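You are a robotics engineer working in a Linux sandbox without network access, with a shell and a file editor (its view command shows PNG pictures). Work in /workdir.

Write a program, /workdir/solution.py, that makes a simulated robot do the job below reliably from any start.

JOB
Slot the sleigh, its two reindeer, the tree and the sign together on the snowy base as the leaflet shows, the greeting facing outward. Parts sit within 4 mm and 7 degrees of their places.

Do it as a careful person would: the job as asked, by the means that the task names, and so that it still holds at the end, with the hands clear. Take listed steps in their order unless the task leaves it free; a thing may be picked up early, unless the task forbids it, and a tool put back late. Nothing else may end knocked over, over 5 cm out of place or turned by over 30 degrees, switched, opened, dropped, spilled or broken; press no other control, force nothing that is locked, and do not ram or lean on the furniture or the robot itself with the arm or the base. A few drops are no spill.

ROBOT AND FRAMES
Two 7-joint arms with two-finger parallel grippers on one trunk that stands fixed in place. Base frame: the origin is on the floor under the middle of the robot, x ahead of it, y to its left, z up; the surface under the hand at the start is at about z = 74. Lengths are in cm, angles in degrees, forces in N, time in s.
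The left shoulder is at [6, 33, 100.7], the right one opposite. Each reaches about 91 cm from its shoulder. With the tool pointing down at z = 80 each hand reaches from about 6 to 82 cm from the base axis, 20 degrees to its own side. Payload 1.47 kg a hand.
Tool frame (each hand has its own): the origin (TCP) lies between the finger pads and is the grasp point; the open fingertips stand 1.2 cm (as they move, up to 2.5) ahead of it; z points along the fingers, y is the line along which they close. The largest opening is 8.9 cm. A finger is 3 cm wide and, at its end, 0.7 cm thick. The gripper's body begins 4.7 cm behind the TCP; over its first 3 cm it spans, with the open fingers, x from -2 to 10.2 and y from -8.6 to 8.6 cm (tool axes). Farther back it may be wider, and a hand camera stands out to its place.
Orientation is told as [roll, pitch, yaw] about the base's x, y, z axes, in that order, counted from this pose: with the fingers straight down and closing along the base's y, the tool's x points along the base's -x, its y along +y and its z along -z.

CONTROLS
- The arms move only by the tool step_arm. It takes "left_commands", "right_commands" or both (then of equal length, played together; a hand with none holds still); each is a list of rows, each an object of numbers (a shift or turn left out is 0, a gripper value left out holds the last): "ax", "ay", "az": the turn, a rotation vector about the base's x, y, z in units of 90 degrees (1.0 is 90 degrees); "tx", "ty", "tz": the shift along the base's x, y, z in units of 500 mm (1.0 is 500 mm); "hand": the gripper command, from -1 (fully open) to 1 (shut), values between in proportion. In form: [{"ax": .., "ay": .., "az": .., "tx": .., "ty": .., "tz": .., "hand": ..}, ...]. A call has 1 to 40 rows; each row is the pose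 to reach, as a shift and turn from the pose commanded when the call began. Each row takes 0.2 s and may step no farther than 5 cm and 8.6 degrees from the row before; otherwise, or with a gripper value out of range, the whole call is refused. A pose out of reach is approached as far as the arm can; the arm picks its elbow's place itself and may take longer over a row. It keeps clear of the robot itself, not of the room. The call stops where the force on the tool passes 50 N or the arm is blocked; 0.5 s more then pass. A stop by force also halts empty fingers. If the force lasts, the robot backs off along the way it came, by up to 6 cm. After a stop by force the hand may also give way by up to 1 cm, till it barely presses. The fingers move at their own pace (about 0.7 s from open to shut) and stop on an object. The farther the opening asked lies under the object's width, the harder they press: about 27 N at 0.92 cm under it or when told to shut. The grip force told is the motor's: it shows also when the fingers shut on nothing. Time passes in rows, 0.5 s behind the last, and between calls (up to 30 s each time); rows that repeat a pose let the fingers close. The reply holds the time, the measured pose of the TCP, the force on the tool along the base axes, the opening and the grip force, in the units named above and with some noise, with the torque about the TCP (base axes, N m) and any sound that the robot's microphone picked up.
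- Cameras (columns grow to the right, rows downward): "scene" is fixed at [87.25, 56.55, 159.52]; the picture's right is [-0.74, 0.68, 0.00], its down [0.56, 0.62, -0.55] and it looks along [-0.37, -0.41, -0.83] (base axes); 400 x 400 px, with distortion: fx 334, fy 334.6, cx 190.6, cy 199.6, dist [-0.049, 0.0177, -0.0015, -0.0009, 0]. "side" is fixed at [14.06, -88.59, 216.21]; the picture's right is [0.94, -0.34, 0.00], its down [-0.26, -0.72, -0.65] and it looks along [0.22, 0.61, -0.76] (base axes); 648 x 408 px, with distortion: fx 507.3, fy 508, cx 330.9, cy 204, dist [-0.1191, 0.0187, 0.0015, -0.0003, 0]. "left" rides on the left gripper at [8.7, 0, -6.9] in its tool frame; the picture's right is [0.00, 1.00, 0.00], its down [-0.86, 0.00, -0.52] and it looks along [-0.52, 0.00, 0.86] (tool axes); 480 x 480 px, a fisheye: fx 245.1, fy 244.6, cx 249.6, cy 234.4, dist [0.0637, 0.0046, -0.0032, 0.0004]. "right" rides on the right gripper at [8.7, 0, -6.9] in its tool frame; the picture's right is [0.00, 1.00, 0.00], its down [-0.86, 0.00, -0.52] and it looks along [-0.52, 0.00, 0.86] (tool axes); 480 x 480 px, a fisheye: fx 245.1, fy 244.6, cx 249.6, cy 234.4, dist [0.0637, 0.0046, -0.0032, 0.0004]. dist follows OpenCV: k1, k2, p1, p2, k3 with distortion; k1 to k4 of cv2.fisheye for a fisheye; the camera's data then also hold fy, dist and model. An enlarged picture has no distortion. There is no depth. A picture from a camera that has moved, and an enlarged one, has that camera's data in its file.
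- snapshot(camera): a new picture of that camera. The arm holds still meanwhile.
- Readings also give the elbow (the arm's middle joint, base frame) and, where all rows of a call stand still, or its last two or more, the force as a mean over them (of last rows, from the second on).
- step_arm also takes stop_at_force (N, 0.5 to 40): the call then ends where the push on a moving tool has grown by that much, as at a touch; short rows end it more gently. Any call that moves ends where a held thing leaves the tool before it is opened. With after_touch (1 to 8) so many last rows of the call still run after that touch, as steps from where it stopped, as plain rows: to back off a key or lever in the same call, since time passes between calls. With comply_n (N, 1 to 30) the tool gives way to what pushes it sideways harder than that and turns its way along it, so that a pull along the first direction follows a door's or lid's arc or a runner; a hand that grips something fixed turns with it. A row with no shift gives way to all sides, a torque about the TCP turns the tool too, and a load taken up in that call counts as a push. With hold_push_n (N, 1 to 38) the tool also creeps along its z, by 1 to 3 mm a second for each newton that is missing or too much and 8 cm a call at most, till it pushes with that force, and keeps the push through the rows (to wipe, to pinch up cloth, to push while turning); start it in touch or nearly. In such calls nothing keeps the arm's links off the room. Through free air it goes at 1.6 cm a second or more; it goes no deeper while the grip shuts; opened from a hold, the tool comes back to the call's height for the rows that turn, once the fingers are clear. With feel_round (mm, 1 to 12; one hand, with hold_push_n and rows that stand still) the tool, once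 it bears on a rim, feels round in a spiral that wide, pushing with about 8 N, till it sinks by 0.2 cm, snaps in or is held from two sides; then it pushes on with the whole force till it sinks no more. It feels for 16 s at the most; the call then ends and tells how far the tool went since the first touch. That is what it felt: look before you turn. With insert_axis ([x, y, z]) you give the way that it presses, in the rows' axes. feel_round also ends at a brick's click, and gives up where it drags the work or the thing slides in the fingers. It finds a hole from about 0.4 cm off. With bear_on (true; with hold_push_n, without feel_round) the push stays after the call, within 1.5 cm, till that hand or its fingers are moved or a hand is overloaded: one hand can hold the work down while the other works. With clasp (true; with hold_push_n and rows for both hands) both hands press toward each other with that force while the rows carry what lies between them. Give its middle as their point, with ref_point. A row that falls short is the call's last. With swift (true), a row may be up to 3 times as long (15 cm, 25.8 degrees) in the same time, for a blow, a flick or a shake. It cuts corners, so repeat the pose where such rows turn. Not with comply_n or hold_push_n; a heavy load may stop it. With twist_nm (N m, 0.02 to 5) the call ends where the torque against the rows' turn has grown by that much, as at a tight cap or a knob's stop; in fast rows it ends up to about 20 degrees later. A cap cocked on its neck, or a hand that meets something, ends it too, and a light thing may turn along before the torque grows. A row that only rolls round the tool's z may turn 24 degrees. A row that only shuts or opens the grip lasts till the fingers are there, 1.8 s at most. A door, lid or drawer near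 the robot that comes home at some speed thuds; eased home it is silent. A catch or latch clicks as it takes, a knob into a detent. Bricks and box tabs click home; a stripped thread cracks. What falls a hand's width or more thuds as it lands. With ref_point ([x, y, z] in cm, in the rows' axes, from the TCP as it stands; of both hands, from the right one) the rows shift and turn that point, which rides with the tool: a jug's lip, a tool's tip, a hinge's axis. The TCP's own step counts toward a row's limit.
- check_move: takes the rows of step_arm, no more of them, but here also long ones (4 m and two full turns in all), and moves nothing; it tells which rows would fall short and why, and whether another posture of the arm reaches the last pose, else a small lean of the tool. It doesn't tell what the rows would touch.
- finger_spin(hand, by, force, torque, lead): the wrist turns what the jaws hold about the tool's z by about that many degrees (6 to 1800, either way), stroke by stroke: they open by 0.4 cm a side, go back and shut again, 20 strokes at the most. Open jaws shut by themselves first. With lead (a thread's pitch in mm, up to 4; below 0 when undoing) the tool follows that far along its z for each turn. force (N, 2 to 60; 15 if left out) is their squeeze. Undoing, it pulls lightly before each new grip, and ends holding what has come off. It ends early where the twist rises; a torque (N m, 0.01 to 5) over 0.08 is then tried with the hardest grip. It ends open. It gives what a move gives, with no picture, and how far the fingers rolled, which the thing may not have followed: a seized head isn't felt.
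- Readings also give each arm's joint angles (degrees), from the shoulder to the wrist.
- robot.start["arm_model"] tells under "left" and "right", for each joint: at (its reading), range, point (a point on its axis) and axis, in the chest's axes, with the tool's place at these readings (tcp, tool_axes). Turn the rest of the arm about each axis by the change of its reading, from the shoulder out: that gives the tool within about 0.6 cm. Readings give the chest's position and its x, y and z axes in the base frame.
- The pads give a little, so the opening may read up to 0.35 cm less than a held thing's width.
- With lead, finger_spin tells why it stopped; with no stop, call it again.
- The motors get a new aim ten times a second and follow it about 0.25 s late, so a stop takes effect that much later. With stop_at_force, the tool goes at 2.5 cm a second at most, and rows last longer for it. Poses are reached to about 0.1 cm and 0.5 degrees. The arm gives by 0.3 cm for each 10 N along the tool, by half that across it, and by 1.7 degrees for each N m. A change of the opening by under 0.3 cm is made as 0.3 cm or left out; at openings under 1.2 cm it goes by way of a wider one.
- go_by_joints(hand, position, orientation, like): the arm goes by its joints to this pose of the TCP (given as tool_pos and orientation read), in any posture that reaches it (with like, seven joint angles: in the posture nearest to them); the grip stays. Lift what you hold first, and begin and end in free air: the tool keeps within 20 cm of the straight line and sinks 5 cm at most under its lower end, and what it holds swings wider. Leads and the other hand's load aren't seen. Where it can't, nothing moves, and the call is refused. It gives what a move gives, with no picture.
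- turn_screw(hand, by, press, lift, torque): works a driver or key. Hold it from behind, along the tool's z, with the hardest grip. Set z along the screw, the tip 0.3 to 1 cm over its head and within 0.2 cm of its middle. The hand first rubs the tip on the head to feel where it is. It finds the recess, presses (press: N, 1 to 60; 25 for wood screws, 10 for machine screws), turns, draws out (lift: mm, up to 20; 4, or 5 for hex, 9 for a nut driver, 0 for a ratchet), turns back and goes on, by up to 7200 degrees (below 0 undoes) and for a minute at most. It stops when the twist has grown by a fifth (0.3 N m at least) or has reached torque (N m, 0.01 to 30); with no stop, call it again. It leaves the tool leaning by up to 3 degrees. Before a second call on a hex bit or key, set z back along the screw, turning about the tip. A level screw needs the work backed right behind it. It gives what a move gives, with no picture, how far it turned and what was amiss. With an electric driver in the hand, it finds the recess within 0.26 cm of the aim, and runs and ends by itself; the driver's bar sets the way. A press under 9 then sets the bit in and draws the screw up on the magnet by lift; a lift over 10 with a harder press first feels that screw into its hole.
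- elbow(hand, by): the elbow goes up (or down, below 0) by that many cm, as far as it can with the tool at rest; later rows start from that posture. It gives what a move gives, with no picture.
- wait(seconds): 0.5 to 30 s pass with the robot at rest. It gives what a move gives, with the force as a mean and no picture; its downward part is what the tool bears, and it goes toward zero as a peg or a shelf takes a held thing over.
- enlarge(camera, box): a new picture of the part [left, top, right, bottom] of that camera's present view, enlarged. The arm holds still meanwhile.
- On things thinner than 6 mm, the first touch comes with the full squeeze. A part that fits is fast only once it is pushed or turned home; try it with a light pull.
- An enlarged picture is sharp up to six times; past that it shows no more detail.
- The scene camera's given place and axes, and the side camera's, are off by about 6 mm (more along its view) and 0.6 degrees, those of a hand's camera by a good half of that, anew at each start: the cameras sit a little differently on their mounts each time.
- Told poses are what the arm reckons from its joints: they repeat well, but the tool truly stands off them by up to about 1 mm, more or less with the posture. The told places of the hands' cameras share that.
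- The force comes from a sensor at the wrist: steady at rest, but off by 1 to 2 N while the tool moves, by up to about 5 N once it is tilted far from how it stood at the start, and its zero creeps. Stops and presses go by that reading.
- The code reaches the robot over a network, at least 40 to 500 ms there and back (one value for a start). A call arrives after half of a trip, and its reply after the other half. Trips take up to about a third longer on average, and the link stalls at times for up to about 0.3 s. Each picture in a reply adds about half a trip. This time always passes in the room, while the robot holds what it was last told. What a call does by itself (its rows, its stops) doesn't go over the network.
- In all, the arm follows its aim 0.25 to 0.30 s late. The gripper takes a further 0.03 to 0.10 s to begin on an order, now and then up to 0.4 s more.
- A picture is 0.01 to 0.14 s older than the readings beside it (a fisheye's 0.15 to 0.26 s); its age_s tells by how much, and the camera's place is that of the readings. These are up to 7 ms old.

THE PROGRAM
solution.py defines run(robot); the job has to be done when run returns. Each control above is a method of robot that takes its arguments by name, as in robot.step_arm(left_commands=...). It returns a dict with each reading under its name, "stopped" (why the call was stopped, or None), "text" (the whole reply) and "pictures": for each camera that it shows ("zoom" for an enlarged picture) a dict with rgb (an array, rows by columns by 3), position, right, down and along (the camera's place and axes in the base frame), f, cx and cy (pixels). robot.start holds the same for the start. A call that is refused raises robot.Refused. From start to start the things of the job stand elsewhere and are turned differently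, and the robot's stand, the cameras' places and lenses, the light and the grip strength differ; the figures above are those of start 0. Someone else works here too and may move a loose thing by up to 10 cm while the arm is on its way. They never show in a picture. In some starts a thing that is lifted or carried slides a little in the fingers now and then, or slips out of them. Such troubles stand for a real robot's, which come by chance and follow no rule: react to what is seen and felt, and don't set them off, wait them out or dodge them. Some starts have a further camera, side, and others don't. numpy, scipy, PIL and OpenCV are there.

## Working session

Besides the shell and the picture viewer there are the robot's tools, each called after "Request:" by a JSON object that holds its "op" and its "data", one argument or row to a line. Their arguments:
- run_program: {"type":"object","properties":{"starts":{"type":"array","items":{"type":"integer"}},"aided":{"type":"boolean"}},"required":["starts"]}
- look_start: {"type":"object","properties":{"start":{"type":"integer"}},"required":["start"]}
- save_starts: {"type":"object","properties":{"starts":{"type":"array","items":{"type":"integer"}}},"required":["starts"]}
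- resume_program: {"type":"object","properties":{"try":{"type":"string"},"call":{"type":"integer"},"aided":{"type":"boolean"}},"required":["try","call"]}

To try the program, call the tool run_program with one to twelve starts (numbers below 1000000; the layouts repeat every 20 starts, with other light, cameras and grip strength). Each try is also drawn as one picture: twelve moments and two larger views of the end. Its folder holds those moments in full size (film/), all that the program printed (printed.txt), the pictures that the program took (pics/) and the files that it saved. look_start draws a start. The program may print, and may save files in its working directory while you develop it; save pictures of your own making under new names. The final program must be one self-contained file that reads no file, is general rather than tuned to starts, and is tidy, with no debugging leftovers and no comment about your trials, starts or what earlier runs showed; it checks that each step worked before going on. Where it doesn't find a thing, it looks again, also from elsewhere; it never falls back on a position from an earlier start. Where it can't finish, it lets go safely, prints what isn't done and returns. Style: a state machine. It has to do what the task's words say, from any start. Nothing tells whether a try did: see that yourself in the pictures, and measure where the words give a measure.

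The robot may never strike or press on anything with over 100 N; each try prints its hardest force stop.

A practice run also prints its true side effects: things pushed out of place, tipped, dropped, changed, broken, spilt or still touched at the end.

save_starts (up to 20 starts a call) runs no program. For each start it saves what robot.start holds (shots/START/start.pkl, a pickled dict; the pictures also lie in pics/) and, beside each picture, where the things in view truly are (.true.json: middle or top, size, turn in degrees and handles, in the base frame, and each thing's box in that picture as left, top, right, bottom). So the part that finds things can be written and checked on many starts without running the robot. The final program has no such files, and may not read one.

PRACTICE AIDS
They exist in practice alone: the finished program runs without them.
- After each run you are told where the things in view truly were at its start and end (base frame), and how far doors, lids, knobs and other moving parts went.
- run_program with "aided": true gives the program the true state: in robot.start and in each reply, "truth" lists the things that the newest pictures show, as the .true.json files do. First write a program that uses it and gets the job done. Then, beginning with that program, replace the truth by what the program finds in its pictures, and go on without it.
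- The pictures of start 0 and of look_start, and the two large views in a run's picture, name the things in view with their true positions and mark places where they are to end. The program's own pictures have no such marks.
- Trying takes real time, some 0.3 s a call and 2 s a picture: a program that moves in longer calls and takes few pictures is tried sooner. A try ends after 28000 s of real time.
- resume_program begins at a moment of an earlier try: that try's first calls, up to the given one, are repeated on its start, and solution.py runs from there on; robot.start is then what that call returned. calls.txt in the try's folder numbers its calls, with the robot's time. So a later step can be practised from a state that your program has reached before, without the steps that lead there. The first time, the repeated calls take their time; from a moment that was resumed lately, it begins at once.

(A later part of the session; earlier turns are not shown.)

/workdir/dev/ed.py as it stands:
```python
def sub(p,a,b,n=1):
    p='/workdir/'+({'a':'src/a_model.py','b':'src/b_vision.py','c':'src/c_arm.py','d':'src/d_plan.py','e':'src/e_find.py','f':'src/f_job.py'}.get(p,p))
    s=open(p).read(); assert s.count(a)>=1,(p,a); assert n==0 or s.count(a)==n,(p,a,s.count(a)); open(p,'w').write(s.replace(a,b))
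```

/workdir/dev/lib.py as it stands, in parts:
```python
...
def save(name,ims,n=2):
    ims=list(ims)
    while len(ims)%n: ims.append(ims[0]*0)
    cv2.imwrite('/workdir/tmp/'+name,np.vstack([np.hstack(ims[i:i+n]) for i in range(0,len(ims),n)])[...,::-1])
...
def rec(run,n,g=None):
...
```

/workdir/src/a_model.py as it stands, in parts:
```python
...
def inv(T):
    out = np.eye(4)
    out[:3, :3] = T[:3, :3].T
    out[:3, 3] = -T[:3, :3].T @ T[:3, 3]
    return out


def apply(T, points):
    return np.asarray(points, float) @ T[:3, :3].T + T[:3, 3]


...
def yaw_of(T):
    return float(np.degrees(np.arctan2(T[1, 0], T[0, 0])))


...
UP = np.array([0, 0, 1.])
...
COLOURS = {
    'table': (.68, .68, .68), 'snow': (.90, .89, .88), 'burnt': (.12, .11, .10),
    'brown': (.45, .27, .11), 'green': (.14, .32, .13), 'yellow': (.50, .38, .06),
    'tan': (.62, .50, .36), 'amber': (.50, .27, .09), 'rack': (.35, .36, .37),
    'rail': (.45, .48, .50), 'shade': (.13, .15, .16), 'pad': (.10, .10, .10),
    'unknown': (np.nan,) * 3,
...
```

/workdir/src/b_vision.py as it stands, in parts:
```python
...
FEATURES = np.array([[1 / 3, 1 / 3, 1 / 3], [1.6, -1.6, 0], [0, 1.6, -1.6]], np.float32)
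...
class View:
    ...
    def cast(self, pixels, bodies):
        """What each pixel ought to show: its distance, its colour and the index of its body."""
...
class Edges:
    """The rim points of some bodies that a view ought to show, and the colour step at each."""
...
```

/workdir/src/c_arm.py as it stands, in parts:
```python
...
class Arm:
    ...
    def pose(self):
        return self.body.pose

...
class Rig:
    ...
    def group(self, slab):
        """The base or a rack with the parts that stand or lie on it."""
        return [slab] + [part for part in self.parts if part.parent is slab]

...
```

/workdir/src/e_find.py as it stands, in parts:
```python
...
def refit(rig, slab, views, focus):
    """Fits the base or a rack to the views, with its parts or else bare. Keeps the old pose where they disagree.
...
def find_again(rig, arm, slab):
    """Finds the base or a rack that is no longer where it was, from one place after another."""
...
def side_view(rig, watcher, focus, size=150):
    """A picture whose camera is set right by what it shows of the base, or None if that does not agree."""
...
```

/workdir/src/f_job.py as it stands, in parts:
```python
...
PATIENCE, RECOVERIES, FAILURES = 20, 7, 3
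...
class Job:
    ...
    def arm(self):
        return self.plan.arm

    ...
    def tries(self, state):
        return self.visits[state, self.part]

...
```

View /workdir/tmp/s.png

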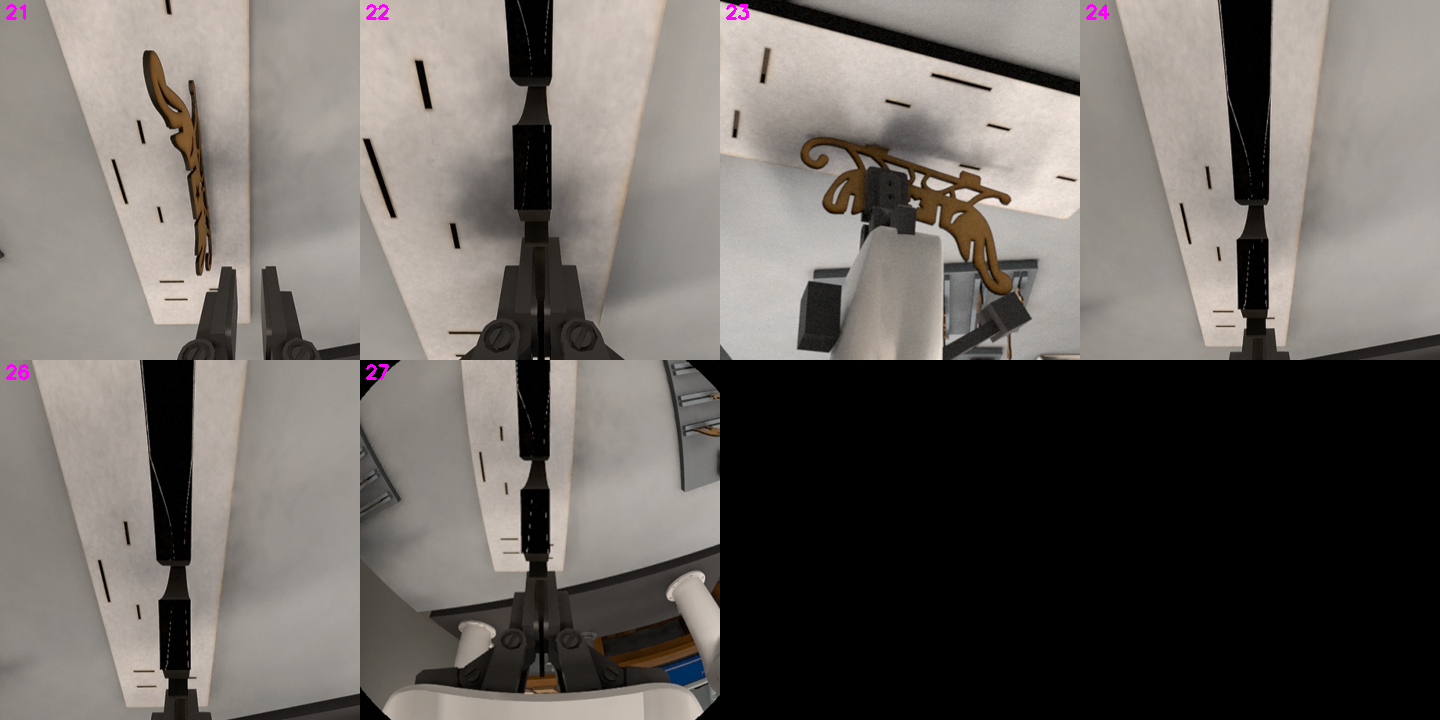

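```bash
cd /workdir; sed -n 1,330p src/b_vision.py
```

```text
# ------------------------------------------------------------------ pictures

FEATURES = np.array([[1 / 3, 1 / 3, 1 / 3], [1.6, -1.6, 0], [0, 1.6, -1.6]], np.float32)
PALETTE = np.array(list(COLOURS.values())) @ FEATURES.T


class Lens:
    """Maps between rays in a camera's frame and pixels, for a pinhole or a fisheye."""

    def __init__(self, picture):
        self.focal = np.array([picture['f'], picture.get('fy', picture['f'])])
        self.centre = np.array([picture['cx'], picture['cy']])
        self.angles = None
        if picture.get('model') == 'fisheye':
            self.angles = np.linspace(0, 1.6, 400)
            self.radii = self.angles * np.polyval(list(picture['dist'])[::-1] + [1], self.angles ** 2)

    def pixels(self, q):
        if self.angles is None:
            return self.centre + self.focal * q[..., :2] / np.maximum(q[..., 2:], .1)
        angle = np.arctan2(np.hypot(q[..., 0], q[..., 1]), q[..., 2])
        return self.centre + self.focal * unit(q[..., :2]) * np.interp(angle, self.angles, self.radii)[..., None]

    def rays(self, pixels):
        plane = (pixels - self.centre) / self.focal
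        if self.angles is None:
            return unit(np.c_[plane, np.ones(len(plane))])
        angle = np.interp(np.linalg.norm(plane, axis=1), self.radii, self.angles)
        return np.c_[unit(plane) * np.sin(angle)[:, None], np.cos(angle)]


class View:
    """A picture of a hand's camera, as white-balanced brightness and two colour differences."""

    def __init__(self, picture, arm, tool, hands):
        self.arm, self.hands, self.lens = arm, hands, Lens(picture)
        left, _, right = np.linalg.svd(np.c_[picture['right'], picture['down'], picture['along']])
        self.told = np.eye(4)
        self.told[:3, :3] = left @ right
        self.told[:3, 3] = tool[:3, 3] + left @ right @ CAMERA_MOUNT[:3, :3].T @ CAMERA_MOUNT[:3, 3]
        rgb = cv2.GaussianBlur(picture['rgb'].astype(np.float32) / 255, (0, 0), .8)
        some = rgb[::4, ::4].reshape(-1, 3)
        grey = some[(np.ptp(some, axis=1) < .25 * some.max(1)) & (some.min(1) > .15) & (some.max(1) < .97)]
        if len(grey) > 300:
            tint = np.median(grey / grey.mean(1, keepdims=True), 0)
            rgb = rgb / tint
        self.glare = cv2.GaussianBlur((picture['rgb'][..., 0] > 248).astype(np.float32), (0, 0), 1.2).clip(0, .5)
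        gain = .7 / np.clip(np.percentile(some.mean(1), 85), .4, 1)
        self.image = (gain * rgb) @ FEATURES.T

    @property
    def camera(self):
        return self.told @ self.arm.mount_error

    def pixels(self, points):
        return self.lens.pixels(apply(inv(self.camera), points))

    def contains(self, pixels, margin=5):
        size = np.array(self.image.shape[1::-1])
        inside = ((pixels > margin) & (pixels < size - 1 - margin)).all(-1)
        if self.lens.angles is not None:
            inside &= np.linalg.norm(pixels - size / 2, axis=-1) < .56 * size[0]
        return inside

    def sample(self, pixels):
        grid = pixels.astype(np.float32)
        return cv2.remap(self.image, grid[..., 0], grid[..., 1], cv2.INTER_LINEAR, borderMode=cv2.BORDER_REPLICATE)

    def cast(self, pixels, bodies):
        """What each pixel ought to show: its distance, its colour and the index of its body."""
        camera = self.camera
        rays = camera[:3, :3] @ self.lens.rays(pixels).T
        depth = np.full(len(pixels), 1e3)
        colour, owner = np.tile(PALETTE[SHADE['table']], (len(pixels), 1)), np.full(len(pixels), -1)
        for k, body in enumerate(bodies):
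            face, side = body.lighting
            for solid in body.solids:
                M = inv(body.pose @ solid.frame)
                origin, ways = apply(M, camera[:3, 3]), M[:3, :3] @ rays + 1e-12
                a, b = (solid.lo - origin)[:, None] / ways, (solid.hi - origin)[:, None] / ways
                fronts = np.minimum(a, b)
                enter, leave = fronts.max(0), np.maximum(a, b).min(0)
                hit = np.flatnonzero((enter < leave) & (enter > 0) & (enter < depth))
                where, on_face = enter[hit], fronts[2, hit] == enter[hit]
                if solid.mask is not None and len(hit):
                    steps = np.linspace(where + 1e-4, leave[hit] - 1e-4, 16).T
                    inside = solid.covers(origin[:2] + steps[..., None] * ways.T[hit, None, :2])
                    first = inside.argmax(1)
                    where = steps[np.arange(len(hit)), first]
                    keep = inside.any(1) & (where < depth[hit])
                    hit, where, on_face = hit[keep], where[keep], (on_face & (first == 0))[keep]
                depth[hit], owner[hit] = where, k
                colour[hit] = np.where(on_face[:, None], face * PALETTE[solid.face], side * PALETTE[solid.side])
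        return depth, colour, owner


class Edges:
    """The rim points of some bodies that a view ought to show, and the colour step at each."""

    def __init__(self, view, targets, scene):
        self.view, self.targets = view, targets
        shapes = [body.solids for body in targets]
        bodies = list(targets) + [body for body in scene + view.hands if not any(body.solids is s for s in shapes)]
        self.owner = np.concatenate([np.full(len(body.rim), k) for k, body in enumerate(targets)])
        self.local = np.vstack([body.rim for body in targets])
        points = self.points()
        tangents = np.vstack([body.tangents @ body.pose[:3, :3].T for body in targets])
        self.pixels = view.pixels(points)
        along = view.pixels(points + .01 * tangents) - self.pixels
        self.normals = unit(along)[:, ::-1] * [1, -1]
        distance = np.linalg.norm(points - view.camera[:3, 3], axis=1)
        end_on = np.linalg.norm(along, axis=1) * distance < .002 * view.lens.focal[0]
        ahead = view.contains(self.pixels) & ~end_on & (apply(inv(view.camera), points)[:, 2] > 1)
        ahead = np.flatnonzero(ahead)[::1 + ahead.sum() // 2500]
        self.keep(ahead)
        distance = distance[ahead]
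        probes = self.pixels + np.array([-2.5, -.8, .8, 2.5])[:, None, None] * self.normals
        expected = view.cast(probes.reshape(-1, 2), bodies)
        depth, colour, owner = (a.reshape(4, len(ahead), *a.shape[1:]) for a in expected)
        gap = depth[1:3] - distance
        own = ((owner[1:3] == self.owner) & (abs(gap) < .8)).any(0) & (gap.max(0) > -.12) & (gap.min(0) > -.8)
        sharp, wide = colour[2] - colour[1], (colour[2] + colour[3] - colour[0] - colour[1]) / 2
        self.steps = unit(wide)
        self.keep(own & (np.linalg.norm(wide, axis=1) > .15) & ((unit(sharp) * self.steps).sum(1) > .6))

    def __len__(self):
        return len(self.owner)

    def keep(self, chosen):
        for name in ('owner', 'local', 'pixels', 'normals', 'steps'):
            if hasattr(self, name):
                setattr(self, name, getattr(self, name)[chosen])

    def points(self):
        poses = np.array([body.pose for body in self.targets])[self.owner]
        return np.einsum('nij,nj->ni', poses[:, :3, :3], self.local) + poses[:, :3, 3]

    def shifts(self):
        """How far, in pixels, each point now lies across its edge from where it was traced."""
        return ((self.view.pixels(self.points()) - self.pixels) * self.normals).sum(1)

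    def responses(self, reach):
        """How well the picture shows each point's colour step, from -reach to reach pixels across."""
        across = np.arange(-reach - 1, reach + 2)[None, :, None]
        line = self.view.sample(self.pixels[:, None] + across * self.normals[:, None])
        step = line[:, 2:] - line[:, :-2]
        along = np.einsum('nsk,nk->ns', step, self.steps)
        aside = np.sqrt(np.maximum((step ** 2).sum(2) - along ** 2, 0))
        return along - .25 * aside

    def measure(self, reach):
        """The offset of each point's edge in the picture, and whether there is one."""
        response = self.responses(reach + 1)
        before, mid, after = response[:, :-2], response[:, 1:-1], response[:, 2:]
        offsets = np.arange(-reach, reach + 1)
        merit = np.where((mid >= before) & (mid > after), mid, 0) / (1 + (offsets / reach) ** 2)
        rows, best = np.arange(len(self)), merit.argmax(1)
        a, b, c = before[rows, best], mid[rows, best], after[rows, best]
        found = merit[rows, best] > .018
        return offsets[best] + np.where(found, (a - c) / np.minimum(2 * (a - 2 * b + c), -1e-6), 0), found


class Match:
    """How a fit came out: its parameters, their uncertainty, and the share of edges that agree.

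    support tells for each parameter that share among the edges which depend on it.
    """

    def __init__(self, x, spread, traces, place):
        self.x, self.spread = x, spread
        self.good, self.owners, self.support = np.zeros(0, bool), [], np.zeros(len(x))
        if traces:
            offsets, found = measure_all(traces, 3)
            self.good = found & (abs(offsets) < 1.5)
            self.owners = [edges.targets[k] for edges in traces for k in edges.owner]
            weights = shift_slopes(traces, place, x) ** 2
            self.support = self.good @ weights / (weights.sum(0) + 1e-9)

    def hits(self, body):
        return self.good if body is None else self.good[[owner is body for owner in self.owners]]

    def count(self, body=None):
        return len(self.hits(body))

    def share(self, body=None):
        return self.hits(body).sum() / max(self.count(body), 1)


def measure_all(traces, reach):
    return [np.concatenate(column) for column in zip(*(edges.measure(reach) for edges in traces))]


def trace(views, targets, scene):
    return [edges for edges in (Edges(view, targets, scene) for view in views) if len(edges)]


def shift_slopes(traces, place, x):
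    """Pixels by which each traced point moves across its edge, per unit of each parameter."""
    slopes = []
    for nudge in np.eye(len(x)):
        place(x + .01 * nudge)
        slopes.append(np.concatenate([edges.shifts() for edges in traces]) * 100)
    place(x)
    return np.array(slopes).T


def vote(traces, place, x, spans):
    """The parameters, within these spans of x, at which the most edges agree with the pictures."""
    free = np.flatnonzero(spans)
    slopes, spans = shift_slopes(traces, place, x).T[free], np.array(spans, float)[free]
    extent = np.percentile(abs(slopes), 90, axis=1) * spans
    pitch = max(2., (np.prod(2 * extent + 2) / 6000) ** (1 / len(free)))
    reach = int(min(extent.sum() + 2, 120))
    response = np.vstack([edges.responses(reach) for edges in traces]).clip(0)
    response = cv2.dilate(response / (response + .05), np.ones((1, 2 * int(pitch / 2) + 1)))
    weights = (slopes ** 2 / ((slopes ** 2).sum(1, keepdims=True) + 1e-9)).sum(0)
    some = np.searchsorted(np.cumsum(weights), (np.arange(600) + .5) / 600 * weights.sum())
    axes = [np.linspace(-span, span, 2 * int(np.ceil(size / pitch)) + 1) for span, size in zip(spans, extent)]
    grid = np.array(list(itertools.product(*axes)))
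    columns = np.rint(grid @ slopes[:, some] + reach).astype(int).clip(0, 2 * reach)
    score = response[some, columns].mean(1) - .02 * ((grid / spans) ** 2).mean(1)
    best = x.copy()
    best[free] += grid[score.argmax()]
    return best, int(pitch) + 3


def fit(views, targets, scene, place, priors, spans=None, reach=4):
    """Moves the model by place(x) until the targets' edges lie on those of the views.

    priors are the parameters' expected sizes; spans, where given, are searched through first.
    """
    x, priors = np.zeros(len(priors)), np.array(priors, float)
    spread = priors
    place(x)
    traces = trace(views, targets, scene)
    if traces and spans is not None:
        x, reach = vote(traces, place, x, spans)
        place(x)
        traces = trace(views, targets, scene)
    for window in (reach, 3, 2):
        if not traces:
            break
        offsets, found = measure_all(traces, window)
        slopes, offsets = shift_slopes(traces, place, x)[found], offsets[found]
        step, errors, noise = 0, np.zeros(len(offsets)), .25 * window
        for _ in range(8):
            weights = .25 / (noise ** 2 + errors ** 2)
            normal = slopes.T * weights @ slopes + np.diag(priors ** -2)
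            step = np.linalg.solve(normal, slopes.T @ (weights * offsets) - x / priors ** 2)
            errors = slopes @ step - offsets
        x, spread = x + step, np.sqrt(np.diag(np.linalg.inv(normal)))
        place(x)
        traces = trace(views, targets, scene)
    return Match(x, spread, traces, place)


def slider(body, axes, about=(0, 0, 0), frame=None):
    """A place function for fit: shifts (0 to 2) and turns (3 to 5) the body, about one of its points.

    The axes are the body's own, or those of the given pose.
    """
    start, pivot = body.local.copy(), pose(about)
    if frame is not None:
        pivot[:3, :3] = body.pose[:3, :3].T @ frame[:3, :3]

    def place(x):
        six = np.zeros(6)
        six[list(axes)] = x
        body.local = start @ pivot @ twist(six) @ inv(pivot)
    return place


class TableMap:
    """The views put together as a map of one height, to search through for flat shapes."""

    CELL = 0.25

    def __init__(self, views, z, xs=(20, 90), ys=(-70, 75)):
        self.corner, self.z = np.array([xs[0], ys[0]]), z
        x, y = np.meshgrid(np.arange(*xs, self.CELL), np.arange(*ys, self.CELL))
        self.points = points = np.dstack([x, y, np.full(x.shape, z)])
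        self.layers = []
        for view in views:
            pixels = view.pixels(points)
            coarse = pixels[::3, ::3]
            hidden = view.cast(coarse.reshape(-1, 2), view.hands)[2].reshape(coarse.shape[:2]) >= 0
            hidden = cv2.resize(hidden.astype(np.uint8), x.shape[::-1], interpolation=cv2.INTER_NEAREST)
            seen = cv2.erode((view.contains(pixels) & (hidden == 0)).astype(np.uint8), np.ones((9, 9)))
            weight = seen / np.linalg.norm(points - view.camera[:3, 3], axis=2) ** 6
            self.layers.append((view.sample(pixels), weight.astype(np.float32)))

    def blend(self, cue):
        total = sum(weight for _, weight in self.layers) + 1e-30
        return sum(cue(image) * (weight / total) for image, weight in self.layers).astype(np.float32)

    def search(self, cues, stamps, yaws, count, near_to=None):
        """The best poses for a stamp; stamps(yaw) gives for each cue its points and their weights."""
        maps = [self.blend(cue) for cue in cues]
        scores = []
        for yaw in yaws:
            score = 0
            for layer, (points, weights) in zip(maps, stamps(yaw)):
                cells = np.rint(points[:, :2] / self.CELL).astype(int)
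                half = abs(cells).max()
                kernel = np.zeros((2 * half + 1,) * 2, np.float32)
                np.add.at(kernel, (cells[:, 1] + half, cells[:, 0] + half), weights)
                score = score + cv2.filter2D(layer, -1, kernel, borderType=cv2.BORDER_CONSTANT)
            scores.append(score)
        scores, found = np.array(scores), []
        if near_to is not None:
            scores[:, np.linalg.norm(self.points[..., :2] - near_to[:2, 3], axis=2) > 14] = -1e9
        for _ in range(count):
            k, row, column = np.unravel_index(scores.argmax(), scores.shape)
            found.append(flat(*(self.corner + self.CELL * np.array([column, row])), self.z, yaws[k]))
            scores[abs(wrap(yaws - yaws[k])) < 20, max(row - 12, 0):row + 13, max(column - 12, 0):column + 13] = -1e9
        return found


def slope_cue(axis):
    def cue(image):
        light = cv2.GaussianBlur(np.log(image[..., 0].clip(0) + .05), (0, 0), 1.3)
        slopes = np.gradient(light)[::-1]
        return slopes[axis] / (np.hypot(*slopes) + .02)
    return cue


def slot_cue(image):
    closed = cv2.morphologyEx(image[..., 0], cv2.MORPH_CLOSE, np.ones((5, 5)))
    dark = np.clip((closed - image[..., 0]) / (closed + .05) * 4 - .15, 0, 1)
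    return cv2.GaussianBlur(cv2.dilate(dark, np.ones((3, 3))), (0, 0), 1)
```

```bash
cd /workdir; export PYTHONDONTWRITEBYTECODE=1 OMP_NUM_THREADS=1; sed -n 1,80p dev/lib.py; cat > dev/q428.py <<'E'
from l1 import *
ims=[]
for n in (22,24,26):
    g,v=rec('036_start428',n)
    e=Edges(v,g.group(g.base),g.scene)
    im=cv2.resize(v.rgb,None,fx=1,fy=1).copy()
    for p in e.pixels: cv2.circle(im,tuple(int(a) for a in p),1,(255,0,0),-1)
    yy,xx=np.mgrid[0:480:4,0:480:4]
    bodies=g.scene+v.hands
    d,c,o=v.cast(np.c_[xx.ravel(),yy.ravel()].astype(float),bodies)
    print(n,len(e),[ (getattr(bodies[k],'name',k),int((o==k).sum())) for k in np.unique(o) if k>=0])
    m=cv2.applyColorMap(((o.reshape(120,120)+1)*37%255).astype(np.uint8),cv2.COLORMAP_JET)
    ims+=[im,cv2.resize(m,(480,480),interpolation=0)]
save('s.png',[cv2.resize(i,(360,360)) for i in ims],4)
E
cd dev; python q428.py
```

```text
import sys,glob,pickle,json,time,os
import numpy as np
np.set_printoptions(precision=3,suppress=True,linewidth=200)
for _f in sorted(glob.glob('/workdir/src/[a-z]_*.py')): exec(compile(open(_f).read(),_f,'exec'))
def load(pat): return [pickle.load(open(f,'rb')) for f in sorted(glob.glob(pat))]
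def toolT(r,h):
    T=np.eye(4); T[:3,:3]=Rotation.from_euler('xyz',r[h+'_orientation'],degrees=True).as_matrix(); T=T@DOWN; T[:3,3]=r[h+'_tool_pos']; return T
class FakeArm:
    def __init__(s,six=np.zeros(6)): s.mount_error=twist(np.array(six,float))
CAL0={'left':FakeArm([-0.231,-0.424,-0.075,0.19,-0.791,-0.135]),'right':FakeArm([-0.254,0.194,0.498,-0.026,-0.208,0.221])}
def handbody(r,h):
    b=Body(h+' hand',hand_solids(r[h+'_width']),2); b.local=toolT(r,h); return b
def mkview(p,arms=CAL0,r=None):
    r=r or p['read']; h=min(('left','right'),key=lambda h:np.linalg.norm((toolT(r,h)@CAMERA_MOUNT)[:3,3]-p['position']))
    v=View(p,arms[h],toolT(r,h),[handbody(r,k) for k in('left','right')]); v.rgb=p['rgb']; v.side=h; return v
def overlay(v,targets,scene,k=2,gamma=.8):
    im=cv2.resize(((v.rgb/255.)**gamma*255).astype(np.uint8),None,fx=k,fy=k,interpolation=cv2.INTER_CUBIC)
    e=Edges(v,targets,scene)
    if len(e):
        o,f=e.measure(3)
        for p,a,b in zip(e.pixels,o,f):
            cv2.circle(im,tuple(np.rint(((p+.5)*k-.5)*16).astype(int)),12,(0,255,0) if b and abs(a)<.7 else (255,255,0) if b and abs(a)<1.5 else (255,0,0),-1,cv2.LINE_AA,4)
    return im
def save(name,ims,n=2):
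    ims=list(ims)
    while len(ims)%n: ims.append(ims[0]*0)
    cv2.imwrite('/workdir/tmp/'+name,np.vstack([np.hstack(ims[i:i+n]) for i in range(0,len(ims),n)])[...,::-1])
def world():
    base=make_base(); racks={s:make_rack(s) for s in('left','right')}
    parts=[Part(k,racks[r],a,b,c) for k,r,a,b,c in LEAFLET]; return base,racks,parts

class Rb:
    class Refused(Exception): pass
    start=pickle.load(open('/workdir/shots/0/start.pkl','rb'))
def rundir(run): return glob.glob(f'/workdir/runs/{run}')[0] if '_' in str(run) else glob.glob(f'/workdir/runs/{int(run):03d}_*')[0]
def rec(run,n,g=None):
    r=pickle.load(open(f'{rundir(run)}/v{n:03d}.pkl','rb')); fresh=g is None; g=g or Rig(Rb())
    for s,(T,w,M) in r['arms'].items():
        a=g.arms[s]; a.width=w; a.body=Body('hand',hand_solids(round(float(np.clip(w,0,8.88)),1)),2); a.body.local=T
        if fresh: a.mount_error=M
    if fresh:
        names={'base':g.base,'left rack':g.racks['left'],'right rack':g.racks['right'],None:None,**g.arms}
        for b,(par,L) in zip((g.base,*g.racks.values(),*g.parts),r['bodies']):
            b.parent,b.local=names[par],L
            if par in g.arms: g.arms[par].held=b
        for b,G in zip(g.parts,r.get('goals',[])): b.goal=G
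        for b in g.parts: b.shelved=b.parent is b.rack and abs(b.local-b.home)[:3,:3].max()<1e-6
        g.edge=r.get('edge',25); g.far=r.get('far',73)
    p=dict(r['pic']); p['rgb']=cv2.imdecode(p['png'],1); v=g.arms[r['side']].view(p); v.rgb=p['rgb']; v.rec=r
    return g,v

def layout(n):
    """a Job whose slabs stand as in shots/n"""
    class R(Rb): start=pickle.load(open(f'/workdir/shots/{n}/start.pkl','rb'))
    j=Job(R()); g=j.rig; th=json.load(open(f'/workdir/shots/{n}/pics/000_scene.true.json'))['things']
    get=lambda k:[t for t in th if k in t['name']][0]
    b=get('snowy'); g.base.local=flat(*b['centre'][:2],75.6,b['yaw'])
    for side,key,ix in (('left','backrest',5),('right','sleigh seat',4)):
        t=get(key); p=g.parts[ix]; T=flat(0,0,0,t['yaw']); c=apply(T@p.home,p.middle)
        g.racks[side].local=flat(t['centre'][0]-c[0],t['centre'][1]-c[1],75.3,t['yaw'])
    g.edge=21; g.far=g.base.far_end; return j,g
22 228 [('base', 8093), ('wall', 846), ('hand', 1127)]
24 101 [('base', 159), ('wall', 7755), ('hand', 115)]
26 78 [('base', 144), ('wall', 8175), ('hand', 108)]
```

View /workdir/tmp/s.png

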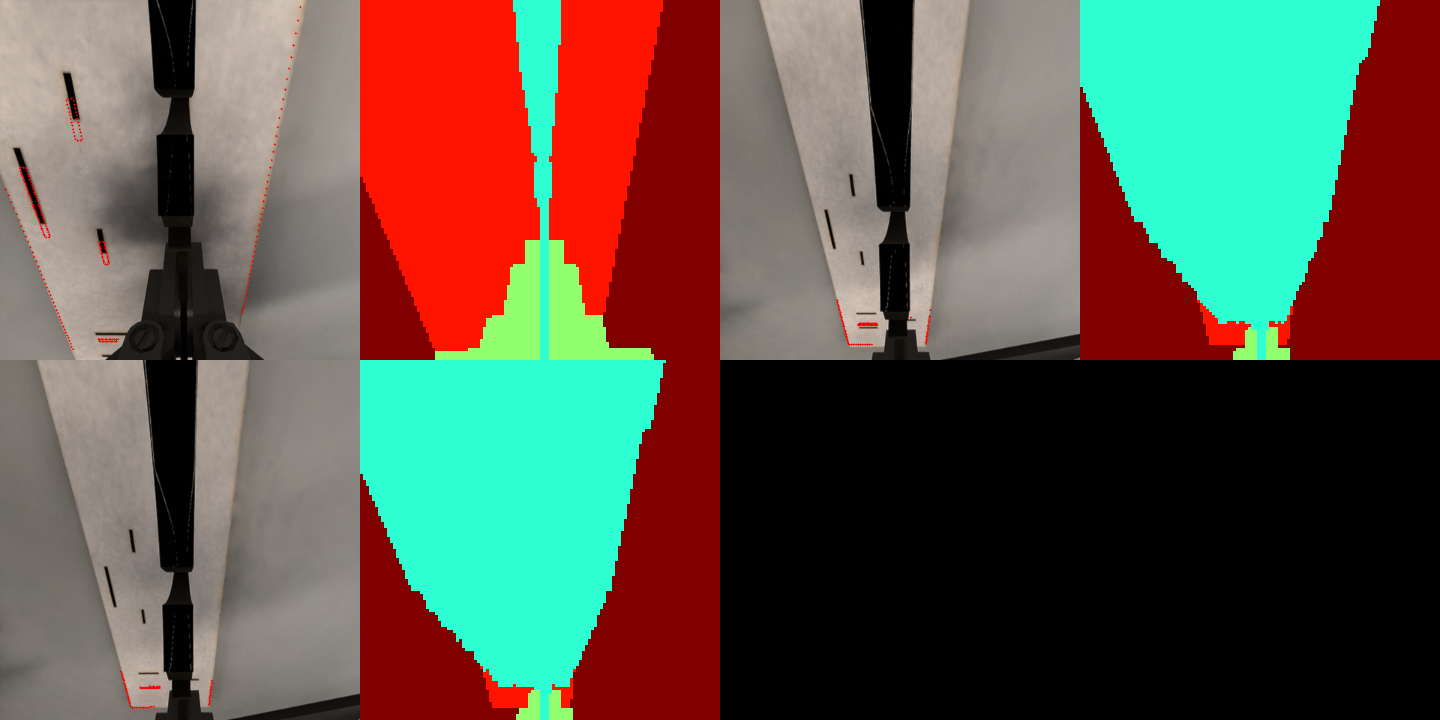

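```bash
cd /workdir; export PYTHONDONTWRITEBYTECODE=1 OMP_NUM_THREADS=1; cp -r src old/src_v8; grep -n "def hand_solids" -A22 src/a_model.py; cat > dev/q429.py <<'E'
from l1 import *
for n in (22,24,26):
    g,v=rec('036_start428',n); w=g.parts[0]
    q=apply(inv(v.camera),apply(w.pose,w.rim)); d=np.linalg.norm(q,axis=1); k=d.argsort()[:3]
    print(n,v.lens.focal,q[k],d[k])
    row=v.image[10,:,0]; dark=np.flatnonzero(row<.15); print('dark width',len(dark),'-> distance',.3*v.lens.focal[0]/max(len(dark),1))
E
cd dev; python q429.py
```

```text
434:def hand_solids(width):
435-    return [block(*box, 'pad' if k < 2 else 'unknown') for k, box in enumerate(hand_boxes(width)[:-1])]
436-
437-
22 [316.8 316.8] [[ 0.092 -1.453  1.281]
 [ 0.092 -1.353  1.394]
 [-0.208 -1.452  1.28 ]] [1.939 1.945 1.946]
dark width 58 -> distance 1.6386206896551725
24 [261.8 261.8] [[ 0.1   -0.191  0.248]
 [ 0.101 -0.306  0.143]
 [-0.2   -0.19   0.246]] [0.329 0.352 0.369]
dark width 66 -> distance 1.1900000000000002
26 [261.8 261.8] [[ 0.096 -0.173  0.24 ]
 [ 0.097 -0.287  0.135]
 [-0.204 -0.172  0.238]] [0.311 0.332 0.357]
dark width 66 -> distance 1.1900000000000002
```

```bash
cd /workdir/dev; export PYTHONDONTWRITEBYTECODE=1 OMP_NUM_THREADS=1; cat > e428.py <<'E'
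from ed import sub
sub('b', """PALETTE = np.array(list(COLOURS.values())) @ FEATURES.T
""", """PALETTE = np.array(list(COLOURS.values())) @ FEATURES.T
NEAREST_SEEN = 1.2
""")
sub('b', """                enter, leave = fronts.max(0), np.maximum(a, b).min(0)
                hit = np.flatnonzero((enter < leave) & (enter > 0) & (enter < depth))
""", """                enter, leave = np.maximum(fronts.max(0), NEAREST_SEEN), np.maximum(a, b).min(0)
                hit = np.flatnonzero((enter < leave) & (enter < depth))
""")
sub('f', """            find_again(rig, arm, rig.base)
            return self.carry
        view = side_view(rig, arm.other, part.centre - 4 * UP, 190)
""", """            find_again(rig, arm, rig.base)
            return self.carry if self.tries(self.carry) % 4 else self.meet
        view = side_view(rig, arm.other, part.centre - 4 * UP, 190)
""")
sub('f', """        \"\"\"Leaves the present part undone and goes on with the others, or ends.\"\"\"
        self.aside = []
        if self.part in self.todo:
            self.todo.remove(self.part)
            self.failed.append(self.part)
            self.visits.clear()
            if len(self.failed) < FAILURES:
                return self.recover
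        return None if self.tries(self.finish) > 1 else self.finish
""", """        \"\"\"Starts afresh with the present part, once; after that leaves it and goes on with the others, or ends.\"\"\"
        self.aside = []
        if self.part in self.todo:
            self.visits.clear()
            if self.part not in self.restarted:
                self.restarted.add(self.part)
                return self.recover if self.holder is None else self.put_down
            self.todo.remove(self.part)
            self.failed.append(self.part)
            if len(self.failed) < FAILURES:
                return self.recover
        if self.holder is None and not self.tries(self.restore):
            return self.restore
        return None if self.tries(self.finish) > 1 else self.finish
""")
sub('f', """        self.sighted = set()
        self.lean, self.catches, self.inspections""", """        self.sighted, self.restarted = set(), set()
        self.lean, self.catches, self.inspections""")
E
python e428.py; python q428.py; cat > q430.py <<'E'
from l1 import *
for n in (24,26):
    g,v=rec('036_start428',n); f=apply(g.base.pose,g.parts[0].goal[:3,3]); a=g.base.local.copy()
    print(n,refit(g,g.base,[v],f),g.base.pose[:3,3],yaw_of(g.base.pose))
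E
python q430.py; cat ../build.sh; ls h_*
```

```text
22 228 [('base', 8093), ('wall', 846), ('hand', 1127)]
24 399 [('base', 3197), ('wall', 2315), ('hand', 115)]
26 398 [('base', 3283), ('wall', 2316), ('hand', 107)]
24 True [47.076 -0.349 75.548] 162.19942560832615
26 True [47.082 -0.36  75.518] 162.20491898082912
#!/bin/bash
# ./build.sh: clean;  ./build.sh dev [extra.py ...]: with logging
cd /workdir
python - "$@" <<'Q'
import glob,sys
s='\n\n'.join(open(f).read().rstrip('\n')+'\n' for f in sorted(glob.glob('src/[a-z]_*.py')))
if len(sys.argv)>1:
    s+=open('dev/footer.py').read()
    for f in sys.argv[2:]: s+='\n'+open(f).read()
    s+='\n_wrap_all()\n'
open('solution.py','w').write(s); compile(s,'solution.py','exec')
Q
h_cand.py
h_drop.py
h_drop2.py
h_exp.py
h_go.py
h_go2.py
h_move.py
h_state.py
h_x.py
```

```bash
cd /workdir; ./build.sh dev; awk 'length>120' src/*.py | wc -l
```

```text
0
```

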